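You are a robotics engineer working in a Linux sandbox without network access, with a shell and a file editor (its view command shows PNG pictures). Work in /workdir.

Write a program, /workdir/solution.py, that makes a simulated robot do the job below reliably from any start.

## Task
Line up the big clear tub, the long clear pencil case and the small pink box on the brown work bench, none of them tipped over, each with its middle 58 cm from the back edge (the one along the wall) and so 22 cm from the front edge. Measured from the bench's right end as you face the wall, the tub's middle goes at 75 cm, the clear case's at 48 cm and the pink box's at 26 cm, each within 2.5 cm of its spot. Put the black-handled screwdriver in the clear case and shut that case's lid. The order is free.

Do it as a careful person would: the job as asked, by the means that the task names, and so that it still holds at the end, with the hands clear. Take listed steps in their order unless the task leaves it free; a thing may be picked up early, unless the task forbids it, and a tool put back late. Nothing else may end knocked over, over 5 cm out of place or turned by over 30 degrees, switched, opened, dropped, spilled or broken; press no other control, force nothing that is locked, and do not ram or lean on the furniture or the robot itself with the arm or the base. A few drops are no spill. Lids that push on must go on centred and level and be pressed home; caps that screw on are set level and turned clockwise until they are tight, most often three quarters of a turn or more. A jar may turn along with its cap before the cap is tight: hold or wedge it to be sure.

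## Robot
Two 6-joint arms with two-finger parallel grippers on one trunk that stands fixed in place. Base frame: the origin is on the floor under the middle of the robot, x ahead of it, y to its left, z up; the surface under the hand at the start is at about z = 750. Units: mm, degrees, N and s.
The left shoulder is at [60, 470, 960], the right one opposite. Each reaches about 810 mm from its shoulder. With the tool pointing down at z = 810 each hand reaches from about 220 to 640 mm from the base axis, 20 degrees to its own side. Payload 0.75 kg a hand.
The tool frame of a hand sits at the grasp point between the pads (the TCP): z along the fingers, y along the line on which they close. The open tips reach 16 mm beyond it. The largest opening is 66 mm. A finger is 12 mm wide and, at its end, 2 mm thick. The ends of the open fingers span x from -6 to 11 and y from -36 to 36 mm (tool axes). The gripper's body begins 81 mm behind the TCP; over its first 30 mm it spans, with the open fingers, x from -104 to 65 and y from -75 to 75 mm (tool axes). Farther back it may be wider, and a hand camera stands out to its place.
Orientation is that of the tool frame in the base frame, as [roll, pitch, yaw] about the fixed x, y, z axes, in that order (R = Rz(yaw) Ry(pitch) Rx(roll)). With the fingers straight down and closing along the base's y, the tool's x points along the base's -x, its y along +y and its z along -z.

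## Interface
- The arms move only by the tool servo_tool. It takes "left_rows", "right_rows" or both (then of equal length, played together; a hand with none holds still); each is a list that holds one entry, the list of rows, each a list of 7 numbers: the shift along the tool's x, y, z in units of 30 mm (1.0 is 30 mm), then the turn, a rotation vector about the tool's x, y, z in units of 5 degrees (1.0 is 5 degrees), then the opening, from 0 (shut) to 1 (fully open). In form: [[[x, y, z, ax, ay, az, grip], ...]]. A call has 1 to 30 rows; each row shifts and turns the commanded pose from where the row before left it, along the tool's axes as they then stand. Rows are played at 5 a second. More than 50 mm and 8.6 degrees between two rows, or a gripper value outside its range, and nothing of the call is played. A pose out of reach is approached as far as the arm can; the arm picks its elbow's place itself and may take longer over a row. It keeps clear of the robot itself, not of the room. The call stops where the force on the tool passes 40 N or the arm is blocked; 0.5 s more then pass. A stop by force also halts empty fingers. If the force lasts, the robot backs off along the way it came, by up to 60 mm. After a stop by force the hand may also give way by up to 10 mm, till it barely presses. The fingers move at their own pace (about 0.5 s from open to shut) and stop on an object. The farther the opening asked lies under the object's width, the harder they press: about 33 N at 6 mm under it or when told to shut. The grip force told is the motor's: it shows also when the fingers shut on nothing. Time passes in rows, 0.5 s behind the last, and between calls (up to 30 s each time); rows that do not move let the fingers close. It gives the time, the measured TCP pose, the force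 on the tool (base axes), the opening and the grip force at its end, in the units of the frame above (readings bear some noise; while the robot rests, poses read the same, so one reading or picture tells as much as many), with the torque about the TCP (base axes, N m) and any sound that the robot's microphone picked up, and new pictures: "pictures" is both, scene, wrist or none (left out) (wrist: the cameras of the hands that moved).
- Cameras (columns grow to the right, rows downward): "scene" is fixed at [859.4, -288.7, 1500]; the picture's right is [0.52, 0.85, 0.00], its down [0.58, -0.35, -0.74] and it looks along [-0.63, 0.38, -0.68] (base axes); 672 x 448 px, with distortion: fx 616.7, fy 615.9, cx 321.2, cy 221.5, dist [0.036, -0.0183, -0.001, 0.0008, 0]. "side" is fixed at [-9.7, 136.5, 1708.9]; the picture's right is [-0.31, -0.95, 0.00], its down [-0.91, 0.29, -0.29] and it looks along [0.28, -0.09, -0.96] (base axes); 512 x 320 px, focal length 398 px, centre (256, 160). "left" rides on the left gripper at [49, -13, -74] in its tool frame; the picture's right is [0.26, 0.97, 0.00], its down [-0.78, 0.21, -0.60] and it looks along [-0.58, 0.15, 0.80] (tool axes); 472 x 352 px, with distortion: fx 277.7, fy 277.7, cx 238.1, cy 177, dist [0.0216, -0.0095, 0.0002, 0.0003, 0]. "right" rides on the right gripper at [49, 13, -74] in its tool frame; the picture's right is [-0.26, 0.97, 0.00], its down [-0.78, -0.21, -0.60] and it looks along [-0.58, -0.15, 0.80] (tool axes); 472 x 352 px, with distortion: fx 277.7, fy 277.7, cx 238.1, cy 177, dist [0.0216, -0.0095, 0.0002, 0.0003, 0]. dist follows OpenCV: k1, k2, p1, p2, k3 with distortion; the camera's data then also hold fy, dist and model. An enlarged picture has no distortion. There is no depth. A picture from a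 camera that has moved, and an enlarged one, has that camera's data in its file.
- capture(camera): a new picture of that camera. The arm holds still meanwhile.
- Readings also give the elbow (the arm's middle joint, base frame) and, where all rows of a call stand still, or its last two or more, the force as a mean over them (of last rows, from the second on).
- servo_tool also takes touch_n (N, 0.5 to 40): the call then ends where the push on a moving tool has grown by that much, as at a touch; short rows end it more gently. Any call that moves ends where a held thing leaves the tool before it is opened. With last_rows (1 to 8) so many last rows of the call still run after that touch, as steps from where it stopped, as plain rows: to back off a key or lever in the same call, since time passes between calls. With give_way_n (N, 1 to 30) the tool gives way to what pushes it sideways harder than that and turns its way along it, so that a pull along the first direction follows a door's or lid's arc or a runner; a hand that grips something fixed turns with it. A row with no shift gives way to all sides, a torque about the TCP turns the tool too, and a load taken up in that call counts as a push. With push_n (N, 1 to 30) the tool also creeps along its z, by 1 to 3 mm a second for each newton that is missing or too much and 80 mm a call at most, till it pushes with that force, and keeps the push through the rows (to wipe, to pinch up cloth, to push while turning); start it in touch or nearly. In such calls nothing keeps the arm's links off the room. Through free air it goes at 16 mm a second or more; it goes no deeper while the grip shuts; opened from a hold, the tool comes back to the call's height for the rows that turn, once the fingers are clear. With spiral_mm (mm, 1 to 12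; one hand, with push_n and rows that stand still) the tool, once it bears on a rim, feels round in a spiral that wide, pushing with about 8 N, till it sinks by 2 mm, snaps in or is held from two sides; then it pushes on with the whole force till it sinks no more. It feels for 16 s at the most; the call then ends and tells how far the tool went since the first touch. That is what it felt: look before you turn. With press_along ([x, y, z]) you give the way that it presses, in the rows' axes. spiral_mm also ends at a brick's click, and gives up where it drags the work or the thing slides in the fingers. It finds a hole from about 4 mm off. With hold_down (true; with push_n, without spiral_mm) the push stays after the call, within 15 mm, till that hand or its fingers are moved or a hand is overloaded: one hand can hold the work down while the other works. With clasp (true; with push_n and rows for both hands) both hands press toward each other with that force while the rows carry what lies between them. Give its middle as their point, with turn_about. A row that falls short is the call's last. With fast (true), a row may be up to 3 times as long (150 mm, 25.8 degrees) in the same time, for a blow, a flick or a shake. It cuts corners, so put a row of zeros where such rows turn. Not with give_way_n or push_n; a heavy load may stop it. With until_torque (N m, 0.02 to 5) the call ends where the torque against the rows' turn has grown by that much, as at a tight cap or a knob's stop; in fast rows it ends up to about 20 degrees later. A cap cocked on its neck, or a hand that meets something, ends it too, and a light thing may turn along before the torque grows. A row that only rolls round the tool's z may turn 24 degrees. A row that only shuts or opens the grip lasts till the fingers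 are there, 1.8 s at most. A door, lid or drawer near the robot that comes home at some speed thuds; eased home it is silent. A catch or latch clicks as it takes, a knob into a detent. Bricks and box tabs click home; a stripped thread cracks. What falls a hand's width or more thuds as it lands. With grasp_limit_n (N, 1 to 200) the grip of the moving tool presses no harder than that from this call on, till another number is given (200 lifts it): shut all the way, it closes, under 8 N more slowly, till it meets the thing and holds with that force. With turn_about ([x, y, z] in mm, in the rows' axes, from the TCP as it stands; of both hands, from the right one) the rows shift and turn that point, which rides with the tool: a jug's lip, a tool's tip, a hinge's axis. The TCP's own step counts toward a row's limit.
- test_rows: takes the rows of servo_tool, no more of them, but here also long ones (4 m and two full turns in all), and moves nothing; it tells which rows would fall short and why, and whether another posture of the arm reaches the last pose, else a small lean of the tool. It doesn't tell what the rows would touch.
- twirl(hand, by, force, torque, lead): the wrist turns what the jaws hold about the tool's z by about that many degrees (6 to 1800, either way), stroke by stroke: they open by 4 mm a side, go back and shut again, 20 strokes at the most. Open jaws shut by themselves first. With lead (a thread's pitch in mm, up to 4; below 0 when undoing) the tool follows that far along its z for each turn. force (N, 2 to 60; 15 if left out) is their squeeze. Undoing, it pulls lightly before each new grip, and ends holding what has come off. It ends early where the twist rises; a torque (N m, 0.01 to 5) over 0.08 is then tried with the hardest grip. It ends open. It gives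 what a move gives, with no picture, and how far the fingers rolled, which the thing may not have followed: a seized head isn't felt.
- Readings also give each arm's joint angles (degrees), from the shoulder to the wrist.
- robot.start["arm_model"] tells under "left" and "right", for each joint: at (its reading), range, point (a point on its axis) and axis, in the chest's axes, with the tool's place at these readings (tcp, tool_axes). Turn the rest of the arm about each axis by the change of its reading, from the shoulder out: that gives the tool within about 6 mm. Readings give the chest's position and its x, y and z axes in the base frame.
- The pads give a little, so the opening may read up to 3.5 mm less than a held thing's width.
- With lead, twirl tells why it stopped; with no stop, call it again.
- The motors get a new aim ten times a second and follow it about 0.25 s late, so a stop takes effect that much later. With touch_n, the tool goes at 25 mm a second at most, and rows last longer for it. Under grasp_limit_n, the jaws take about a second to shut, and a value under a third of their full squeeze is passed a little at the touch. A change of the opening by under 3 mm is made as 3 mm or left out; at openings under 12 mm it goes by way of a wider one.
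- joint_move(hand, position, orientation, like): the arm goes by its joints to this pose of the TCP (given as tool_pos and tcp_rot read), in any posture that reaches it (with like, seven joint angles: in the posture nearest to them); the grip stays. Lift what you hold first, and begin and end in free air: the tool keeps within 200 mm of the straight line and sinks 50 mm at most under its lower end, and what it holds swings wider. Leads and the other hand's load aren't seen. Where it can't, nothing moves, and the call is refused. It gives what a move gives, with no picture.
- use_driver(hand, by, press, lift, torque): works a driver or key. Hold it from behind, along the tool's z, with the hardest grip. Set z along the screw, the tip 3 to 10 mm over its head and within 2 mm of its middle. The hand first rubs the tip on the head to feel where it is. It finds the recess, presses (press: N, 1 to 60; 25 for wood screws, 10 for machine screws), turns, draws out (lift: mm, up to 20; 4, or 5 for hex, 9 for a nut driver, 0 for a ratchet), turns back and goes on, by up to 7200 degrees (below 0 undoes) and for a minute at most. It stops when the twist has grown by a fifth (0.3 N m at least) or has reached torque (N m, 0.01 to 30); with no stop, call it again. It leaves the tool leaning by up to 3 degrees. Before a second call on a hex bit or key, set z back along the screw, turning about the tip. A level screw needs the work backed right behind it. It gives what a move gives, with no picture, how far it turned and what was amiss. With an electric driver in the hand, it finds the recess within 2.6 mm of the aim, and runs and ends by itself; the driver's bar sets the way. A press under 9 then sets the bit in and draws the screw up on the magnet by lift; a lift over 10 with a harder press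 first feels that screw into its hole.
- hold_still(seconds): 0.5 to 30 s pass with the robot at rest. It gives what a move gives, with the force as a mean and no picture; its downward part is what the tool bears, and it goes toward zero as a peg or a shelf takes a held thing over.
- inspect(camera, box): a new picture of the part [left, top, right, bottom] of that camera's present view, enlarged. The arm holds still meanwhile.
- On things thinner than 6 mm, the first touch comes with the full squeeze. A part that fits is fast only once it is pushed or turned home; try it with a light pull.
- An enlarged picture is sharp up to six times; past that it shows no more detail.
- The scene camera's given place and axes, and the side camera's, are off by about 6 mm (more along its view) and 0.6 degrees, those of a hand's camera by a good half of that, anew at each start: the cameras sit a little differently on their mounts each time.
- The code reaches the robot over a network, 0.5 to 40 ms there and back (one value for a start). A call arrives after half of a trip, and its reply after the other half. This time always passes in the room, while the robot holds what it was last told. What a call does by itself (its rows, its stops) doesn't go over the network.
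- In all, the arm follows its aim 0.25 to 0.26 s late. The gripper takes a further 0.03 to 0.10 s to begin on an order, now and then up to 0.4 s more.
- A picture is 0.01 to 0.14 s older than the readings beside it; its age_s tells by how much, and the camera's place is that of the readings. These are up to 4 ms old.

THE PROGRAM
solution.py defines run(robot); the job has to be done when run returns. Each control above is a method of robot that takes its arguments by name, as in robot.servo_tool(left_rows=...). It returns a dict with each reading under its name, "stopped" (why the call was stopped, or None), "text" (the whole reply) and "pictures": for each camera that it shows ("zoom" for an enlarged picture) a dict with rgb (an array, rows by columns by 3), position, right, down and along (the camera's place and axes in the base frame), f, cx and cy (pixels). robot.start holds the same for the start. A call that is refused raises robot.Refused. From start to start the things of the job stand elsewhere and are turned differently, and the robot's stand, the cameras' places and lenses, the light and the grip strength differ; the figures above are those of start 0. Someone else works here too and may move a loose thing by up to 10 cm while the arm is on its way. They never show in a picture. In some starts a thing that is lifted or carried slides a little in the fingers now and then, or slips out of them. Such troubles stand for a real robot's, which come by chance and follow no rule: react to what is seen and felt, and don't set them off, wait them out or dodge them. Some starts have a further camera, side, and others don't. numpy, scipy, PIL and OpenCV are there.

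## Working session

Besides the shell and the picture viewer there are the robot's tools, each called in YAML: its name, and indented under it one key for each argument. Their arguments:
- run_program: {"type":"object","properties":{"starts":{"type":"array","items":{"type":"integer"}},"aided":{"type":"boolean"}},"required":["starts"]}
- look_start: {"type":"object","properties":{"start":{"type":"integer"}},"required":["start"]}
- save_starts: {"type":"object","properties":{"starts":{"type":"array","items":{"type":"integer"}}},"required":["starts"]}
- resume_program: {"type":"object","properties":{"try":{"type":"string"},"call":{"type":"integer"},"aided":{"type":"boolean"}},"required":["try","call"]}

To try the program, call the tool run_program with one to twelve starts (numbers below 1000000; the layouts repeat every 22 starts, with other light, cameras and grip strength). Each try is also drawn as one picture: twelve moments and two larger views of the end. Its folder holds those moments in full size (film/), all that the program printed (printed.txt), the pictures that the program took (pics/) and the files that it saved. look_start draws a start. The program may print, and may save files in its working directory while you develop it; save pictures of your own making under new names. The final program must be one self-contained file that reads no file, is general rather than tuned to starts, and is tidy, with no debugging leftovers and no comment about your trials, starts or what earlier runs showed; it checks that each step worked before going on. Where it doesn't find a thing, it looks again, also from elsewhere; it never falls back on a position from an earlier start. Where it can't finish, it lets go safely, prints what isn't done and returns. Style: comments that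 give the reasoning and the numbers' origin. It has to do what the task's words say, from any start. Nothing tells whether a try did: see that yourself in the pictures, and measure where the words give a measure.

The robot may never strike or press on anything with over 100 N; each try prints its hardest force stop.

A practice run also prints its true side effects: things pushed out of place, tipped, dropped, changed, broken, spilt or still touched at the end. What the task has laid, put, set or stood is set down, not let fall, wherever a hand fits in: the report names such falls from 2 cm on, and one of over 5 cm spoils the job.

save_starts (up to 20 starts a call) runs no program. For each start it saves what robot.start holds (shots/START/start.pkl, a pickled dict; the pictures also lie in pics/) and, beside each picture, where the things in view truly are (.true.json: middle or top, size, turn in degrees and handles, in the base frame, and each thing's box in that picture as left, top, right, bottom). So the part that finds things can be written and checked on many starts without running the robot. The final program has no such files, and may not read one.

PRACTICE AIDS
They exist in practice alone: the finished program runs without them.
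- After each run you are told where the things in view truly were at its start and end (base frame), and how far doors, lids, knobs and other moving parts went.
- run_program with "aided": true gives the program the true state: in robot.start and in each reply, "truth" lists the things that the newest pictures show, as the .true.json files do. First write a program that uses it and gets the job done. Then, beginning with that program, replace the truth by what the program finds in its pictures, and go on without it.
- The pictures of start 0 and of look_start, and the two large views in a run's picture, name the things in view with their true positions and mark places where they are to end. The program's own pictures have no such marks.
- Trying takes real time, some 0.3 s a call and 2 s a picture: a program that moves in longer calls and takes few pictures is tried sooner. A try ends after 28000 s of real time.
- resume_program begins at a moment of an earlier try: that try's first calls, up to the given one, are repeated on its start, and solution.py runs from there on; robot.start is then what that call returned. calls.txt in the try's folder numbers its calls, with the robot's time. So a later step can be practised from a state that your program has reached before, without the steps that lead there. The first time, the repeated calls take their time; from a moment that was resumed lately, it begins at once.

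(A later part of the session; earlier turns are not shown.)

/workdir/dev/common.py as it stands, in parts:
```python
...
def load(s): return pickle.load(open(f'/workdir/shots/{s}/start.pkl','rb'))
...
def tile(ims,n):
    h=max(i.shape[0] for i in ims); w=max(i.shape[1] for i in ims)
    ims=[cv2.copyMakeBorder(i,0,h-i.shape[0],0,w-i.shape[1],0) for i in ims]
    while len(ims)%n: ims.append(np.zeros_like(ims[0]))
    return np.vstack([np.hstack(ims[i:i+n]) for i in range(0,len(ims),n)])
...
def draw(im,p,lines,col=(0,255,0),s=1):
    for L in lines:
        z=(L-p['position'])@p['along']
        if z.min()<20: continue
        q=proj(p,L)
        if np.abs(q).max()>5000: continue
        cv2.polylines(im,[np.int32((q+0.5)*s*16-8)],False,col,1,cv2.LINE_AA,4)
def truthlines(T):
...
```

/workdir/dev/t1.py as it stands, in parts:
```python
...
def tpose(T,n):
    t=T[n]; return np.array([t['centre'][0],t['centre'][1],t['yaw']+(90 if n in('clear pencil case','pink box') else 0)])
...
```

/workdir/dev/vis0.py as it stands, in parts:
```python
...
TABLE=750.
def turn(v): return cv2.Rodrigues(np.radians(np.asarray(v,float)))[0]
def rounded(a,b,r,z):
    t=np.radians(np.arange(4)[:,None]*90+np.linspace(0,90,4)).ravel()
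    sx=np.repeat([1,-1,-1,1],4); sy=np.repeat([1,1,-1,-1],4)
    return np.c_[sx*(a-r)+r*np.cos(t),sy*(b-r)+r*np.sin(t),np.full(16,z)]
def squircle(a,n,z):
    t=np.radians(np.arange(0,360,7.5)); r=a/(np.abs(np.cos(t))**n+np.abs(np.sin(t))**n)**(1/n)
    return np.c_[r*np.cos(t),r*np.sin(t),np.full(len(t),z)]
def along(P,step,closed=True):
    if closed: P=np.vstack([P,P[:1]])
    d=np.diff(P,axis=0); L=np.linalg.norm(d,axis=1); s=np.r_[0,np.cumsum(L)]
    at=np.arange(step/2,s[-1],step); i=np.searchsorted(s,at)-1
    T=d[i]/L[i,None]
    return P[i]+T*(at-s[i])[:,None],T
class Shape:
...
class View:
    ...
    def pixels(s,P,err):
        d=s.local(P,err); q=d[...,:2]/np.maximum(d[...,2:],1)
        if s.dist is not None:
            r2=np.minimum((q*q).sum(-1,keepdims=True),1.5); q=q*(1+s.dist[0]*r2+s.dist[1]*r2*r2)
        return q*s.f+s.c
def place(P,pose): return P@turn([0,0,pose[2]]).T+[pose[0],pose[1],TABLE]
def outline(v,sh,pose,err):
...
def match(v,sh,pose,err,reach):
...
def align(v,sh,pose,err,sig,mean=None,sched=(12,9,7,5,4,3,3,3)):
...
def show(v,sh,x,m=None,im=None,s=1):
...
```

View /workdir/dev/a.jpg

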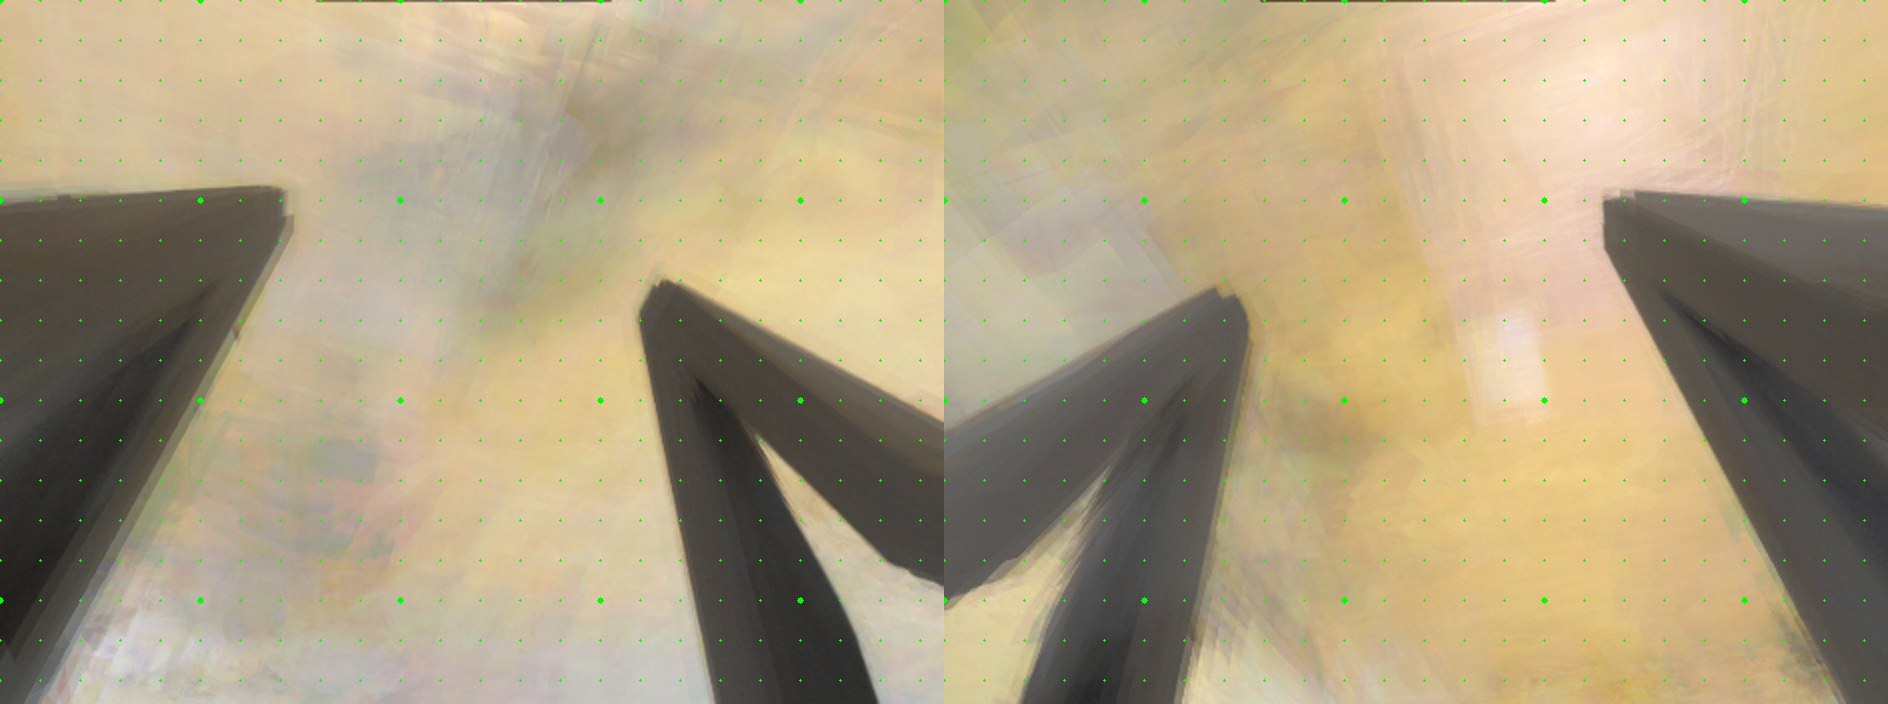

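View /workdir/dev/b.jpg

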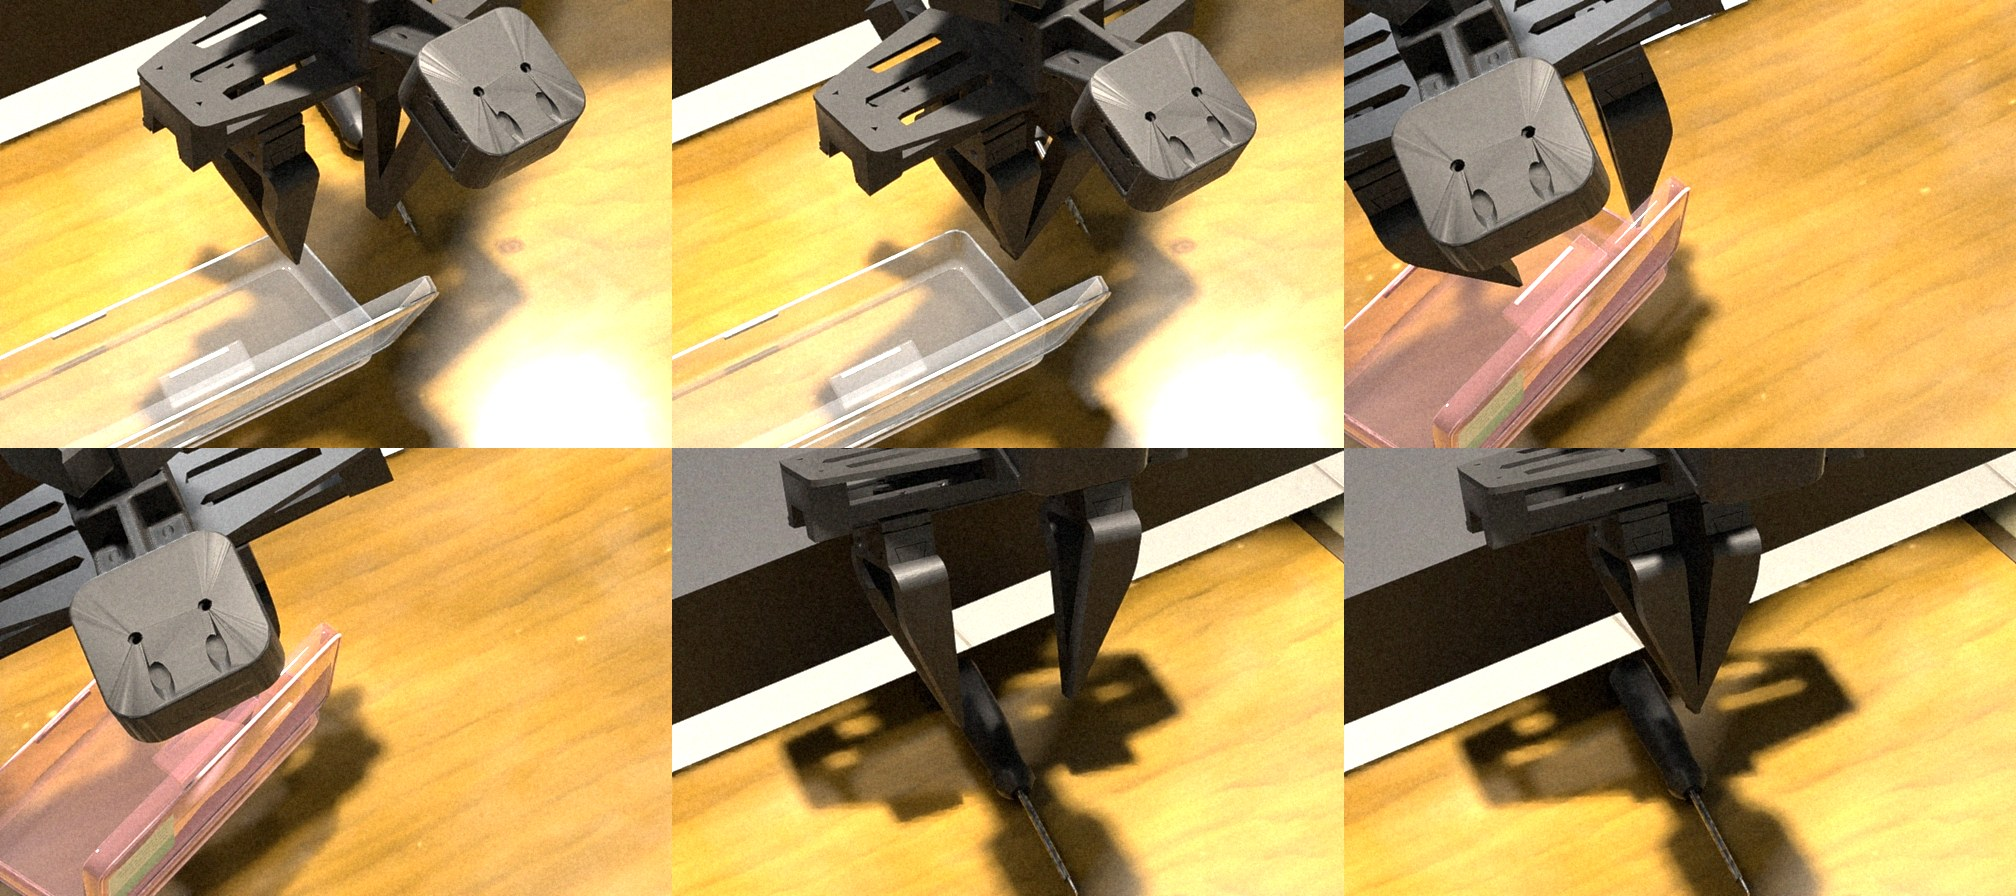

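```bash
cd /workdir; cat > dev/t3.py <<'E'
import sys; sys.path.insert(0,'/workdir/dev')
from common import *; from vis0 import *; from mot import Rof
from scipy.optimize import least_squares
def toolview(e,h):
    p=np.array(e['state'][h+'_tool_pos']); R=Rof(e['state'][h+'_tcp_rot']); q=dict(e['pic'])
    q['position']=R.T@(np.array(q['position'])-p)+[0,0,TABLE]
    for k in('right','down','along'): q[k]=R.T@np.array(q[k])
    return View(q)
def fingers(gap,w0,w1,t,a0,a1,b0,b1,zt=16):
    parts=[]
    for s in(1,-1):
        g=gap/2
        P=np.array([[w0,g,zt],[w1,g,zt],[w0,g+t,zt],[w1,g+t,zt],[a0,g,-40],[a1,g,-40],[a0,g+b0,-40],[a1,g+b1,-40]],float)
        parts.append(P*[1,s,1])
    return Shape(parts,[],DARK,0.15,2)
if __name__=='__main__':
  V=[]
  for d in sorted(glob.glob('runs/008_start*')):
    L=pickle.load(open(d+'/log.pkl','rb'))
    for e in L:
        if e['tag'] in('pink2','sd2') and e['cam'] in('left','right'): V.append((d,e['cam'],toolview(e,e['cam'])))
  for d,h,v in V[:6]: print(h,np.round(v.eye-[0,0,TABLE],1),np.round(v.axes[2],3),v.f,v.c)
  # back-project mean silhouette lines
  for d,h,v in V[:2]:
    sh=fingers(66,-4,4,2,-30,30,20,20)
    print(h,[np.round(v.pixels(place(p,[0,0,0]),np.zeros(6))).tolist() for p in sh.parts])
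E
python dev/t3.py
```

```text
right [ 49.3  12.1 -72.4] [-0.576 -0.152  0.803] [277.7 277.7] [238.1 177. ]
left [ 48.2 -12.9 -73.7] [-0.578  0.154  0.801] [277.7 277.7] [238.1 177. ]
right [ 48.   13.9 -72.5] [-0.577 -0.152  0.802] [277.7 277.7] [238.1 177. ]
left [ 48.6 -12.7 -73.8] [-0.577  0.153  0.802] [277.7 277.7] [238.1 177. ]
right [ 47.4  13.1 -72.8] [-0.576 -0.154  0.803] [277.7 277.7] [238.1 177. ]
left [ 48.6 -12.8 -73.8] [-0.578  0.153  0.801] [277.7 277.7] [238.1 177. ]
right [[[334.0, 133.0], [332.0, 112.0], [339.0, 131.0], [338.0, 111.0], [404.0, 332.0], [445.0, 106.0], [495.0, 322.0], [642.0, 61.0]], [[161.0, 172.0], [152.0, 155.0], [156.0, 173.0], [147.0, 156.0], [155.0, 361.0], [-9.0, 208.0], [91.0, 368.0], [-109.0, 231.0]]]
left [[[317.0, 167.0], [326.0, 150.0], [322.0, 168.0], [331.0, 152.0], [324.0, 353.0], [488.0, 198.0], [387.0, 361.0], [586.0, 221.0]], [[146.0, 128.0], [147.0, 107.0], [140.0, 127.0], [141.0, 106.0], [78.0, 324.0], [42.0, 94.0], [-12.0, 314.0], [-151.0, 49.0]]]
```

```bash
cd /workdir; cat > dev/t3.py <<'E'
import sys; sys.path.insert(0,'/workdir/dev')
from common import *; from vis0 import *; from mot import Rof
from scipy.optimize import least_squares
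def toolview(pic,h):
    s=-1 if h=='left' else 1; q=dict(pic)
    q['position']=np.array([49,13*s,-74+TABLE]); q['right']=[-.26*s,.966,0]; q['down']=[-.776,-.208*s,-.596]; q['along']=[-.577,-.153*s,.802]
    return View(q)
def fingers(gap,w0,w1,t,a0,a1,b0,b1,zt=16):
    parts=[]
    for s in(1,-1):
        g=gap/2
        P=np.array([[w0,g,zt],[w1,g,zt],[w0,g+t,zt],[w1,g+t,zt],[a0,g,-50],[a1,g,-50],[a0,g+b0,-50],[a1,g+b1,-50]],float)
        parts.append(P*[1,s,1])
    return Shape(parts,[],DARK,0.15,2)
if __name__=='__main__':
  V=[]
  for d in sorted(glob.glob('runs/008_start*')):
    L=pickle.load(open(d+'/log.pkl','rb'))
    for e in L:
        if e['tag'] in('pink2','sd2') and e['cam'] in('left','right'): V.append((d,e['cam'],toolview(e['pic'],e['cam'])))
  # mean lines read off the median pictures (left camera, px)
  v=[v for d,h,v in V if h=='left'][0]
  def px(P): return v.pixels(np.array(P,float)+[0,0,TABLE],np.zeros(6))
  def dist(q,a,b):
      a,b=np.array(a)/2,np.array(b)/2; n=np.array([b[1]-a[1],a[0]-b[0]]); n=n/np.hypot(*n); return (q-a)@n
  def res(x):
      w0,w1,t,a0,a1,b1=x; r=[]
      s=np.linspace(0,.6,4)[:,None]
      for sg,inner,outer in((-1,((292,230),(40,700)),((280,187),(0,203))),(1,((640,320),(716,700)),((668,281),(940,420)))):
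          A=np.array([w0,33*sg,16]);B=np.array([a0,33*sg,-50]); r+=list(dist(px(A+s*(B-A)),*inner))
          A=np.array([w1,(33+t)*sg,16]);B=np.array([a1,(33+b1)*sg,-50]); r+=list(dist(px(A+s*(B-A)),*outer))
      r+=list(px([w0,-33,16])-[146,115])+list(px([w0,33,16])-[320,160])+list(px([w1,-33-t,16])-[140,94])+list(px([w1,33+t,16])-[333,140])
      return r
  o=least_squares(res,[-2,6,2,-30,30,20]); print(o.x.round(1),np.round(o.fun,1))
  w0,w1,t,a0,a1,b1=o.x
  sh=fingers(66,w0,w1,t,a0,a1,b1*.5,b1); ims=[]
  for d,h,v in V:
      x,m=align(v,sh,np.zeros(3),np.zeros(6),[1e-3]*3+[.3]*3+[3]*3,sched=(20,14,9,6,4,3,3))
      print(d[-7:],h,x[3:].round(1),round(m['score'],2)); ims.append(show(v,sh,x))
  cv2.imwrite('dev/a.jpg',tile(ims[:8],4),[1,88])
E
python dev/t3.py; python -c "
import pickle
L=pickle.load(open('/workdir/runs/008_start2/log.pkl','rb'))
print([ (e['tag'],e['state']['t']) for e in L]); print(L[-1]['pic'].keys())"; grep -c . runs/008_start2/out.txt; head -12 runs/008_start2/calls.txt
```

```text
[  1.1   9.3   1.9 -11.1  26.   23.1] [ 1.9  3.4  5.2  7.4  0.1  0.1  0.  -0.   1.9  2.7  3.7  4.9 -0.2 -0.2
 -0.1  0.1  1.   2.3  1.6 -1.2  2.8 -0.5  3.   1.8]
start10 right [-0.4 -0.3 -0.1  3.9 -1.4 -1.5] 0.63
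start10 left [ 0.2 -0.1 -0.   0.5 -0.2  1.3] 0.34
start12 right [-0.3 -0.3 -0.   1.4 -1.9  3.7] 0.51
start12 left [ 0.6 -0.1  0.4 -1.7  3.9 -0.7] 0.68
start16 right [-0.1 -0.3 -0.4  3.6 -2.1 -1.6] 0.62
start16 left [ 0.4 -0.1  0.1  1.1  1.8 -3.5] 0.6
start17 right [-0.1 -0.2 -0.5 -0.  -0.9  5.8] 0.54
start17 left [-0.  -0.1  0.2  0.4 -0.1  1.1] 0.38
_start2 right [-0.3 -0.4 -0.1 -0.1  1.2 -4.6] 0.42
_start2 left [ 0.3 -0.5 -0.3 -3.   4.3 -1.6] 0.41
start20 right [-0.3 -0.4 -0.2  2.6 -1.4 -1. ] 0.62
start20 left [ 0.2 -0.2 -0.1 -0.4  2.1  0.4] 0.34
_start3 right [-0.1 -0.4 -0.2  1.8  0.9 -2.8] 0.47
_start3 left [ 0.2 -0.2 -0.1  1.3  4.5  0.7] 0.41
start32 right [-0.4 -0.4 -0.1 -1.4  0.2  3.4] 0.55
start32 left [ 0.1 -0.3  0.   0.  -2.2 -1.2] 0.31
start39 right [-0.1 -0.3 -0.3 -0.9  0.2  4. ] 0.56
start39 left [ 0.3 -0.   0.2 -0.3  3.4  2.6] 0.42
_start4 right [-0.1 -0.1 -0.3  6.2  0.6  0.6] 0.43
_start4 left [ 0.4 -0.1 -0.1  4.4 -1.   2.2] 0.4
_start7 right [-0.2 -0.2 -0.3 -3.4 -3.1  3.2] 0.46
_start7 left [ 0.5 -0.1  0.2 -0.9  4.3 -0.9] 0.55
_start9 right [-0.4 -0.5 -0.2  1.8 -0.8 -3.4] 0.54
_start9 left [ 0.5 -0.4  0.2 -1.1  3.8  0.7] 0.62
[('park', 7.3), ('clear pencil case', 7.3), ('pink box', 7.3), ('storage tub', 7.3), ('screwdriver', 7.3), ('park', 7.3), ('clear pencil case', 7.3), ('pink box', 7.3), ('storage tub', 7.3), ('screwdriver', 7.3), ('bench1', 9.8), ('bench2', 11.0), ('pink1', 12.6), ('pink2', 13.3), ('tub1', 17.4), ('tub2', 18.6), ('sd1', 20.6), ('case1', 21.9), ('case2', 22.9), ('sd2', 28.1)]
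dict_keys(['position', 'right', 'down', 'along', 'f', 'cx', 'cy', 'fy', 'dist', 'model', 'age_s', 'rgb'])
13
1 3.8 s servo_tool
2 7.3 s servo_tool
3 7.3 s capture
4 7.4 s inspect
5 7.4 s inspect
6 7.5 s inspect
7 7.5 s inspect
8 7.5 s capture
9 7.6 s inspect
10 7.6 s inspect
11 7.7 s inspect
12 7.7 s inspect
```

View /workdir/dev/a.jpg

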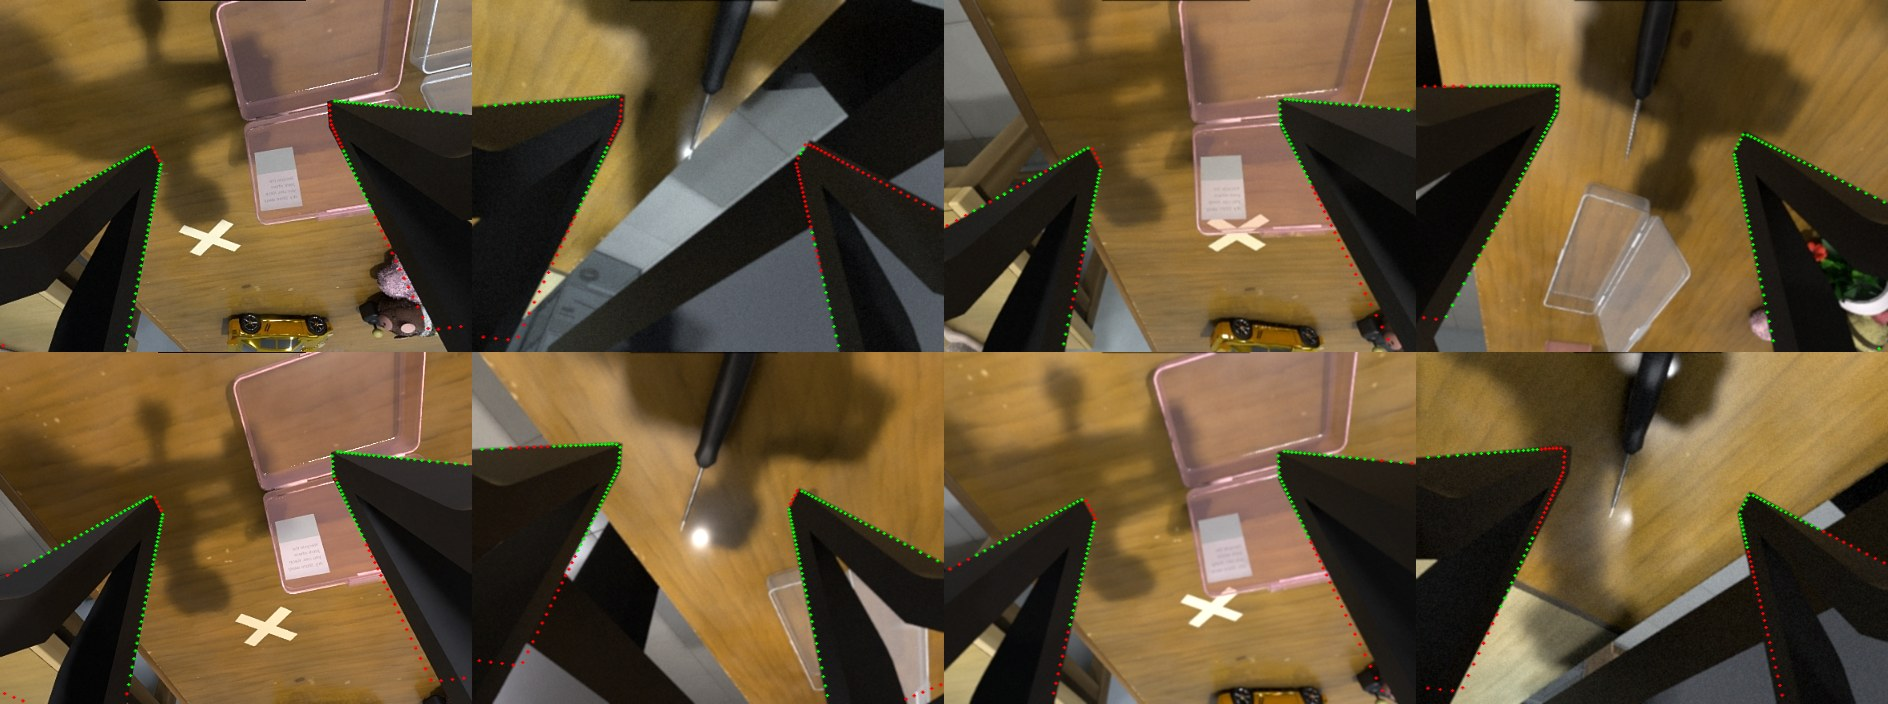

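```bash
cd /workdir; cat > dev/t4.py <<'E'
import sys; sys.path.insert(0,'/workdir/dev')
from t3 import *
def fing(gap,x,zb=-40):
    w0,w1,t,a0,a1,b0,b1,c,g0=x
    parts=[]
    for s in(1,-1):
        g=gap/2+g0
        P=np.array([[w0,g,16],[w1,g,16],[w0,g+t,16],[w1,g+t,16],[a0,g+c,zb],[a1,g+c,zb],[a0,g+b0,zb],[a1,g+b1,zb]],float)
        parts.append(P*[1,s,1])
    return Shape(parts,[],DARK,0.15,2)
if __name__=='__main__':
  V=[]
  for d in sorted(glob.glob('runs/008_start*')):
    L=pickle.load(open(d+'/log.pkl','rb'))
    for e in L:
        if e['tag'] in('pink2','case2') and e['cam'] in('left','right'):
            v=toolview(e['pic'],e['cam']); v.clear[290:]=0; V.append((d,e['cam'],v))
  x=np.array([1.1,9.3,1.9,-9,23.5,10,20,1,0.]); sig=[1e-3]*3+[.25]*3+[2.5]*3
  E=[align(v,fing(66,x),np.zeros(3),np.zeros(6),sig,sched=(20,14,9,6,4,3,3))[0] for d,h,v in V]
  for it in range(8):
      # joint Gauss-Newton over the shape and all mount errors
      n=len(V); A=np.zeros((9+6*n,)*2); b=np.zeros(9+6*n); sc=[]
      for i,(d,h,v) in enumerate(V):
          sh=fing(66,x); m=match(v,sh,E[i][:3],E[i][3:],6 if it<4 else 3); J,r=jac(v,m,E[i][:3],E[i][3:]); sc.append(m['score'])
          Js=[]
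          for k in range(9):
              d_=np.zeros(9); d_[k]=.2; P,q,nn,K=outline(v,fing(66,x+d_),E[i][:3],E[i][3:])
              j=np.linalg.norm(m['q'][:,None]-q[None],axis=2).argmin(1); Js.append(np.clip(((q[j]-m['q'])*nn[j]).sum(1)/.2,-8,8))
          Jf=np.zeros((len(r),9+6*n)); Jf[:,:9]=np.array(Js).T; Jf[:,9+6*i:15+6*i]=J[:,3:]
          w=m['w']/(1+r*r)/4; A+=(Jf.T*w)@Jf; b+=(Jf.T*w)@r
          s_=np.array(sig[3:]); ii=np.arange(9+6*i,15+6*i); A[ii,ii]+=s_**-2; b[ii]-=E[i][3:]/s_**2
      A[range(9),range(9)]+=.5; dx=np.linalg.solve(A,b); x+=dx[:9]
      for i in range(n): E[i][3:]+=dx[9+6*i:15+6*i]
      print(x.round(1),np.mean(sc).round(3))
  ims=[]
  for (d,h,v) in V:
      e,m=align(v,fing(66,x),np.zeros(3),np.zeros(6),sig,sched=(20,14,9,6,4,3,3)); print(d[-7:],h,e[3:].round(1),round(m['score'],2)); ims.append(show(v,fing(66,x),e))
  cv2.imwrite('dev/a.jpg',tile(ims[:8],4),[1,88])
E
python dev/t4.py
```

```text
[  0.8   9.7   2.  -11.1  23.   10.   20.2   1.9   0.3] 0.496
[  0.4   9.6   2.2 -13.6  22.7   9.6  20.5   2.9   0.5] 0.538
[  0.    9.3   2.3 -15.5  22.3   9.2  21.    3.5   0.7] 0.572
[  0.2   9.5   2.3 -16.7  22.4   8.2  21.2   4.1   0.6] 0.594
[  0.4   9.7   2.5 -17.7  22.4   7.3  21.5   4.6   0.5] 0.615
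[  0.4   9.6   2.6 -18.5  22.2   6.4  22.1   4.9   0.5] 0.623
[  0.4   9.6   2.6 -18.9  22.1   5.8  22.6   5.1   0.4] 0.628
[  0.5   9.7   2.6 -19.1  22.1   5.3  23.1   5.2   0.4] 0.629
start10 right [-0.1  0.1  0.2  3.9  0.3 -2.6] 0.74
start10 left [ 0.1  0.   0.   0.1 -1.8  0.6] 0.64
start12 right [-0.2  0.   0.1  1.1 -1.   4. ] 0.72
start12 left [-0.   0.1 -0.1 -1.6  1.6 -2. ] 0.54
start16 right [ 0.2  0.1 -0.2  3.5 -0.9 -2. ] 0.77
start16 left [ 0.2  0.2 -0.2  0.9  0.4 -4.2] 0.59
start17 right [ 0.1  0.  -0.3 -0.2  0.2  6.2] 0.76
start17 left [-0.1 -0.   0.3 -0.5  1.2  4.3] 0.58
_start2 right [-0.  -0.2 -0.   0.2  3.  -6.6] 0.64
_start2 left [-0.  -0.1 -0.  -2.3  2.9 -2.6] 0.3
start20 right [ 0.   0.   0.   2.6  0.1 -1.8] 0.76
start20 left [ 0.2 -0.  -0.5 -0.4  0.  -0.9] 0.73
_start3 right [-0.2 -0.   0.1  1.9  2.5 -4.9] 0.66
_start3 left [ 0.1  0.  -0.4  1.6  3.5  0. ] 0.67
start32 right [-0.1 -0.   0.1 -1.7  1.7  3.5] 0.75
start32 left [ 0.  -0.   0.  -2.7 -1.6  2.6] 0.56
start39 right [-0.1  0.1 -0.1 -1.4  1.   4.7] 0.79
start39 left [ 0.  -0.1 -0.1  0.6  1.8  1. ] 0.63
_start4 right [-0.   0.   0.   2.7 -0.3 -1.4] 0.2
_start4 left [-0.1  0.1  0.   2.2 -0.5  4.7] 0.52
_start7 right [ 0.  -0.  -0.2 -3.6 -1.9  4.1] 0.64
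_start7 left [-0.   0.  -0.2 -0.8  2.1 -0.6] 0.68
_start9 right [-0.  -0.2 -0.   1.7  0.7 -4.1] 0.69
_start9 left [ 0.2 -0.1 -0.2 -1.4  2.1  0.1] 0.67
```

```bash
cd /workdir; cat > dev/vis.py <<'E'
import cv2, numpy as np
from scipy.spatial.transform import Rotation
from vis0 import turn,rounded,squircle,along,place,TABLE
PALE=(-0.7,0,1); DARK=(-1,0,0.6)
class Shape:
    def __init__(s,parts,ridges,tint,contrast,step,slack=1.5):
        s.parts,s.ridges,s.tint,s.contrast,s.step,s.slack=parts,ridges,tint,contrast,step,slack
def box(w,l,h,ang):
    body=np.vstack([rounded(w/2,l/2,6.5,0.7),rounded(w/2,l/2,6.5,h)])
    hinge=np.array([w/2+.5,0,h])
    lid=np.vstack([rounded(w/2,l/2,6.5,h),rounded(w/2,l/2,6.5,h+7)])
    lid=(lid-hinge)@turn([0,ang,0]).T+hinge
    if ang==0: return Shape([np.vstack([body,lid])],[],PALE,0.08,5)
    return Shape([body,lid],[along(rounded(w/2-.8,l/2-.8,5.7,h),5)],PALE,0.08,5)
def tub():
    return Shape([np.vstack([squircle(111.3,3.25,103),squircle(111.3,3.25,95.3)]),np.vstack([squircle(108,3.25,95.3),squircle(90.3,3.3,4)])],[],PALE,0.05,8)
def driver():
    t=np.radians(np.arange(0,360,30))
    H=np.vstack([np.c_[np.full(12,x),r*np.cos(t),8+r*np.sin(t)] for x,r in ((-67,5),(-62,8.3),(-35,9),(4,7.8),(10,3))])
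    return Shape([H],[along(np.array([[13,0,8.],[65,0,8]]),3,False)],DARK,0.2,3)
def fingers(gap,top=-40):
    k=(16-top)/56
    tip=np.array([[.5,.4,16],[9.7,.4,16],[.5,3,16],[9.7,3,16]]); root=np.array([[-19,5.6,-40],[22,5.6,-40],[-19,12,-40],[22,23.5,-40]])
    P=np.vstack([tip,tip+k*(root-tip)])+[0,gap/2,0]
    return Shape([P,P*[1,-1,1]],[],DARK,0.15,2)
SH={'clear pencil case':box(64.4,194.7,18.8,115),'pink box':box(72.3,103.5,20.8,115),'storage tub':tub(),'screwdriver':driver()}
class View:
    def __init__(s,pic,pivot=None):
        s.rgb=pic['rgb']; s.eye=np.array(pic['position'],float)
        s.axes=Rotation.from_matrix(np.array([pic['right'],pic['down'],pic['along']])).as_matrix()
        s.f=np.array([pic['f'],pic.get('fy',pic['f'])]); s.c=np.array([pic['cx'],pic['cy']]); s.dist=pic.get('dist')
        s.pivot=s.eye if pivot is None else np.array(pivot,float)
        s.logs=np.log(cv2.GaussianBlur(s.rgb.astype(np.float32),(0,0),0.7)+8); s.ch={}
        s.clear=np.zeros(s.rgb.shape[:2],np.uint8); s.clear[3:-3,3:-3]=1
    def channel(s,tint):
        if tint not in s.ch: s.ch[tint]=s.logs@np.float32(tint)
        return s.ch[tint]
    def local(s,P,err): return ((P-s.pivot-err[3:])@turn(err[:3])+s.pivot-s.eye)@s.axes.T
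    def pixels(s,P,err):
        d=s.local(P,err); q=d[...,:2]/np.maximum(d[...,2:],1)
        if s.dist is not None:
            r2=np.minimum((q*q).sum(-1,keepdims=True),1.5); q=q*(1+s.dist[0]*r2+s.dist[1]*r2*r2)
        return q*s.f+s.c
from vis0 import outline,evidence,match,jac,align,show
Z6=np.zeros(6)
def edge_maps(v,sh,tol):
    """16 maps: how well an edge whose outward normal has that direction passes within tol px."""
    c=cv2.GaussianBlur(v.channel(sh.tint),(0,0),0.7)
    gx,gy=cv2.Sobel(c,-1,1,0,scale=-.25),cv2.Sobel(c,-1,0,1,scale=-.25)
    g2=gx*gx+gy*gy+1e-9; s=g2/(g2+sh.contrast**2)*v.clear; g=np.sqrt(g2)
    disc=cv2.getStructuringElement(cv2.MORPH_ELLIPSE,(2*tol+1,)*2); M=[]
    for a in np.arange(16)*np.pi/8:
        e=np.float32(s*np.maximum((gx*np.cos(a)+gy*np.sin(a))/g,0)**8)
        M.append(cv2.GaussianBlur(cv2.dilate(cv2.blur(e,(3,3)),disc),(0,0),tol/2))
    M=np.array(M); M-=M.mean(0); M[:,v.clear==0]=0.1
    return M
def search(v,sh,lo,hi,yaws,err=Z6,step=4,keep=6):
    """Best places of the shape's outline in the rectangle lo..hi"""
    mid=np.r_[(np.array(lo)+hi)/2,TABLE]
    ppm=v.f[0]/max(np.linalg.norm(mid-v.eye)*.9,1)
    M=edge_maps(v,sh,int(np.clip(round(3*ppm),1,6))); H,W=v.clear.shape
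    size=step*int(np.clip(np.linalg.norm(mid-v.eye)/8/step,6,30))
    d=np.arange(-size/2,size/2,step); D=np.stack(np.meshgrid(d,d),-1).reshape(-1,2).astype(np.float32); found=[]
    for x in np.arange(lo[0]+size/2,hi[0]+size/2,size):
        for y in np.arange(lo[1]+size/2,hi[1]+size/2,size):
            c=np.array([x,y,TABLE]); q=v.pixels(c,err)
            if v.local(c,err)[2]<40 or np.any(np.abs(q-[W/2,H/2])>np.array([W,H])/2+size*ppm+40): continue
            for yaw in yaws:
                P,q,n,K=outline(v,sh,(x,y,yaw),err); k=np.flatnonzero(~K); k=k[::1+len(k)//70]
                P=place(P[k],(x,y,yaw)); q=q[k]
                J=np.array([v.pixels(P+e,err)-q for e in np.eye(3)[:2]],np.float32).reshape(2,-1)
                Q=(D@J).reshape(len(D),-1,2)+np.float32(q+.5)
                u=np.clip(Q[...,0].astype(np.int32),0,W-1); w=np.clip(Q[...,1].astype(np.int32),0,H-1)
                b=np.round(np.arctan2(n[k,1],n[k,0])*8/np.pi).astype(np.int32)%16
                s=M.ravel()[(b*H+w)*W+u].mean(1); i=s.argmax()
                found.append((s[i],x+D[i,0],y+D[i,1],yaw))
    best=[]
    for s,*p in sorted(found,reverse=True):
        if all(np.hypot(p[0]-b[0],p[1]-b[1])>12 or abs((p[2]-b[2]+180)%360-180)>15 for _,b in best): best.append((s,np.array(p)))
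        if len(best)==keep: break
    return best
E
cat > dev/t5.py <<'E'
import sys,time; sys.path.insert(0,'/workdir/dev')
from common import *; from vis import *; from t1 import tpose
YAWS={'clear pencil case':range(-42,43,6),'pink box':range(-45,46,9),'storage tub':range(-45,45,15),'screwdriver':range(0,360,8)}
def wrap(a,m=360): return (a+m/2)%m-m/2
for d in sorted(glob.glob('runs/00[58]_start*')):
    L=pickle.load(open(d+'/log.pkl','rb'))
    for e in L:
        if e['tag']!='park': continue
        v=View(e['pic']); out=[]
        T=[k for k in L if 'zoom' in k['cam']][-1]['T']
        for n,sh in SH.items():
            t0=time.time(); p=tpose(T,n)
            C=search(v,sh,(160,-560),(720,500),YAWS[n])
            R=[]
            for s,c in C:
                x,m=align(v,sh,c,Z6,[10,10,10]+[1e-3]*6,sched=(4,3,3)); R.append(0 if m is None else m['score']*len(m['P'])/m['total'])
            ok=[np.hypot(*(c[:2]-p[:2]))<25 and abs(wrap(c[2]-p[2],90 if 'tub' in n else 180))<15 for s,c in C]
            f=lambda S,k:max([a for a,o in zip(S,ok) if o==k],default=0)
            S=[s for s,c in C]
            out.append(f"{n[:4]} {f(S,True):.2f}/{f(S,False):.2f} {f(R,True):.2f}/{f(R,False):.2f} {time.time()-t0:.1f}s")
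        print(d[-7:],e['cam'][:4],' | '.join(out),flush=True)
E
python dev/t5.py
```

```text
Traceback (most recent call last):
  File "/workdir/dev/t5.py", line 13, in <module>
    C=search(v,sh,(160,-560),(720,500),YAWS[n])
  File "/workdir/dev/vis.py", line 69, in search
    P,q,n,K=outline(v,sh,(x,y,yaw),err); k=np.flatnonzero(~K); k=k[::1+len(k)//70]
            ~~~~~~~^^^^^^^^^^^^^^^^^^^^
  File "/workdir/dev/vis0.py", line 65, in outline
    for P,T in sh.edges: Ps.append(P);Ts.append(T);Ks.append(np.zeros(len(P),bool))
               ^^^^^^^^
AttributeError: 'Shape' object has no attribute 'edges'. Did you mean: 'ridges'?
```

```bash
cd /workdir; sed -i "s/^class Shape:/class Shape:\n    edges=()/" dev/vis.py; time timeout 550 python dev/t5.py
```

```text
_start1 scen clea 0.59/0.58 0.68/0.45 0.7s | pink 0.53/0.49 0.64/0.49 0.5s | stor 0.45/0.23 0.56/0.27 0.3s | scre 0.43/0.42 0.60/0.60 1.3s
_start1 side clea 0.67/0.36 0.78/0.47 0.6s | pink 0.64/0.46 0.81/0.81 0.4s | stor 0.00/0.31 0.00/0.50 0.2s | scre 0.25/0.26 0.43/0.41 1.0s
start11 scen clea 0.64/0.41 0.69/0.43 0.6s | pink 0.00/0.48 0.00/0.49 0.4s | stor 0.39/0.25 0.44/0.24 0.3s | scre 0.51/0.54 0.63/0.58 1.2s
start11 side clea 0.68/0.36 0.79/0.43 0.6s | pink 0.60/0.38 0.78/0.43 0.4s | stor 0.53/0.35 0.76/0.73 0.2s | scre 0.45/0.44 0.51/0.50 1.0s
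_start6 scen clea 0.68/0.41 0.73/0.38 0.6s | pink 0.47/0.46 0.56/0.45 0.4s | stor 0.65/0.26 0.84/0.36 0.3s | scre 0.47/0.44 0.54/0.54 1.1s
_start6 side clea 0.49/0.29 0.57/0.31 0.5s | pink 0.38/0.40 0.52/0.47 0.3s | stor 0.00/0.58 0.00/0.65 0.2s | scre 0.45/0.44 0.60/0.60 1.0s
_start8 scen clea 0.70/0.39 0.67/0.49 0.6s | pink 0.58/0.46 0.68/0.37 0.4s | stor 0.55/0.36 0.77/0.67 0.3s | scre 0.45/0.45 0.58/0.52 1.2s
_start8 side clea 0.38/0.27 0.38/0.27 0.6s | pink 0.43/0.30 0.56/0.32 0.4s | stor 0.53/0.59 0.81/0.73 0.2s | scre 0.35/0.35 0.52/0.48 1.1s
start10 scen clea 0.55/0.53 0.73/0.34 0.8s | pink 0.46/0.43 0.76/0.49 0.6s | stor 0.58/0.26 0.83/0.30 0.4s | scre 0.53/0.52 0.61/0.56 1.5s
start10 side clea 0.67/0.34 0.83/0.48 0.6s | pink 0.56/0.37 0.76/0.48 0.4s | stor 0.67/0.30 0.89/0.49 0.2s | scre 0.53/0.53 0.60/0.58 1.1s
start12 scen clea 0.65/0.49 0.63/0.48 0.7s | pink 0.61/0.48 0.65/0.64 0.5s | stor 0.44/0.32 0.68/0.52 0.3s | scre 0.48/0.45 0.60/0.55 1.2s
start12 side clea 0.61/0.31 0.65/0.37 0.5s | pink 0.61/0.44 0.66/0.65 0.4s | stor 0.00/0.14 0.00/0.23 0.2s | scre 0.31/0.31 0.45/0.48 1.1s
start16 scen clea 0.67/0.27 0.78/0.28 0.7s | pink 0.63/0.44 0.69/0.43 0.5s | stor 0.65/0.29 0.82/0.41 0.3s | scre 0.53/0.53 0.61/0.53 1.3s
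start16 side clea 0.40/0.28 0.43/0.30 0.6s | pink 0.58/0.37 0.69/0.46 0.4s | stor 0.00/0.55 0.00/0.74 0.2s | scre 0.37/0.37 0.52/0.50 1.1s
start17 scen clea 0.60/0.34 0.77/0.42 0.6s | pink 0.48/0.43 0.70/0.48 0.5s | stor 0.54/0.30 0.77/0.32 0.3s | scre 0.49/0.51 0.70/0.60 1.2s
start17 side clea 0.67/0.32 0.85/0.48 0.6s | pink 0.65/0.34 0.84/0.70 0.4s | stor 0.60/0.31 0.88/0.49 0.2s | scre 0.46/0.46 0.65/0.60 1.1s
_start2 scen clea 0.74/0.29 0.73/0.38 0.8s | pink 0.47/0.33 0.57/0.39 0.6s | stor 0.53/0.31 0.73/0.37 0.4s | scre 0.54/0.54 0.68/0.59 1.5s
_start2 side clea 0.55/0.29 0.58/0.41 0.6s | pink 0.44/0.42 0.56/0.45 0.4s | stor 0.32/0.42 0.33/0.73 0.3s | scre 0.36/0.35 0.53/0.51 1.2s
start20 scen clea 0.58/0.28 0.72/0.29 0.8s | pink 0.47/0.41 0.67/0.40 0.6s | stor 0.55/0.30 0.78/0.33 0.4s | scre 0.45/0.46 0.54/0.48 1.5s
start20 side clea 0.50/0.31 0.60/0.34 0.6s | pink 0.61/0.41 0.72/0.42 0.4s | stor 0.00/0.79 0.00/0.86 0.2s | scre 0.34/0.35 0.46/0.46 1.2s
_start3 scen clea 0.65/0.33 0.66/0.30 0.7s | pink 0.54/0.49 0.64/0.50 0.5s | stor 0.46/0.33 0.53/0.34 0.3s | scre 0.52/0.53 0.62/0.57 1.3s
_start3 side clea 0.28/0.30 0.33/0.32 0.6s | pink 0.53/0.30 0.75/0.33 0.4s | stor 0.48/0.37 0.77/0.54 0.3s | scre 0.42/0.41 0.52/0.50 1.2s
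start32 scen clea 0.62/0.33 0.65/0.36 0.8s | pink 0.30/0.42 0.48/0.39 0.6s | stor 0.53/0.34 0.59/0.41 0.4s | scre 0.53/0.53 0.64/0.59 1.4s
start32 side clea 0.65/0.35 0.73/0.45 0.6s | pink 0.51/0.42 0.68/0.40 0.4s | stor 0.57/0.35 0.86/0.50 0.3s | scre 0.48/0.48 0.56/0.55 1.1s
start39 scen clea 0.32/0.27 0.37/0.30 0.6s | pink 0.66/0.29 0.71/0.70 0.5s | stor 0.35/0.39 0.50/0.48 0.3s | scre 0.36/0.42 0.54/0.56 1.3s
start39 side clea 0.68/0.34 0.80/0.48 0.6s | pink 0.67/0.38 0.83/0.46 0.4s | stor 0.66/nan 0.93/0.56 0.2s | scre 0.46/0.46 0.64/0.59 1.2s
_start4 scen clea 0.00/0.68 0.00/0.75 0.7s | pink 0.00/0.54 0.00/0.68 0.5s | stor 0.00/0.70 0.00/0.81 0.3s | scre 0.00/0.51 0.00/0.61 1.3s
_start4 side clea 0.60/0.28 0.64/0.36 0.6s | pink 0.59/0.42 0.66/0.66 0.4s | stor 0.00/0.69 0.00/0.44 0.2s | scre 0.00/0.35 0.00/0.57 1.1s
_start7 scen clea 0.57/0.55 0.72/0.37 0.7s | pink 0.52/0.44 0.68/0.53 0.5s | stor 0.51/0.25 0.63/0.33 0.3s | scre 0.49/0.48 0.57/0.55 1.2s
_start7 side clea 0.66/0.28 0.76/0.44 0.6s | pink 0.62/0.45 0.75/0.74 0.4s | stor 0.64/0.58 0.94/0.61 0.2s | scre 0.37/0.37 0.50/0.50 1.1s
_start9 scen clea 0.55/0.36 0.72/0.44 0.7s | pink 0.46/0.39 0.69/0.42 0.5s | stor 0.48/0.31 0.68/0.42 0.3s | scre 0.53/0.52 0.66/0.60 1.3s
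_start9 side clea 0.00/0.28 0.00/0.33 0.5s | pink 0.53/0.29 0.70/0.41 0.4s | stor 0.00/0.56 0.00/0.25 0.2s | scre 0.44/0.44 0.62/0.57 1.0s/workdir/dev/vis.py:76: RuntimeWarning: Mean of empty slice.
  s=M.ravel()[(b*H+w)*W+u].mean(1); i=s.argmax()
numpy/_core/_methods.py:136: RuntimeWarning: invalid value encountered in divide
  ret = um.true_divide(

real	1m22.469s
user	1m22.081s
sys	0m0.544s
```

```bash
cd /workdir; cat > dev/v3.py <<'E'
import sys,time; sys.path.insert(0,'/workdir/dev')
from common import *
ims=[]
for d,cam in [('008_start4','scene'),('008_start4','side'),('008_start39','scene'),('008_start20','side'),('008_start9','side'),('008_start16','side'),('008_start32','scene'),('005_start11','scene'),('008_start3','side')]:
    L=pickle.load(open('runs/'+d+'/log.pkl','rb')); T=[k for k in L if 'zoom' in k['cam']][-1]['T']
    e=[e for e in L if e['tag']=='park' and e['cam']==cam][0]
    im=cv2.convertScaleAbs(e['pic']['rgb'][:,:,::-1].copy(),alpha=1.3); draw(im,e['pic'],truthlines(T)); ims.append(im)
cv2.imwrite('dev/a.jpg',tile(ims,3),[1,88])
E
python dev/v3.py
```

```text
(no output)
```

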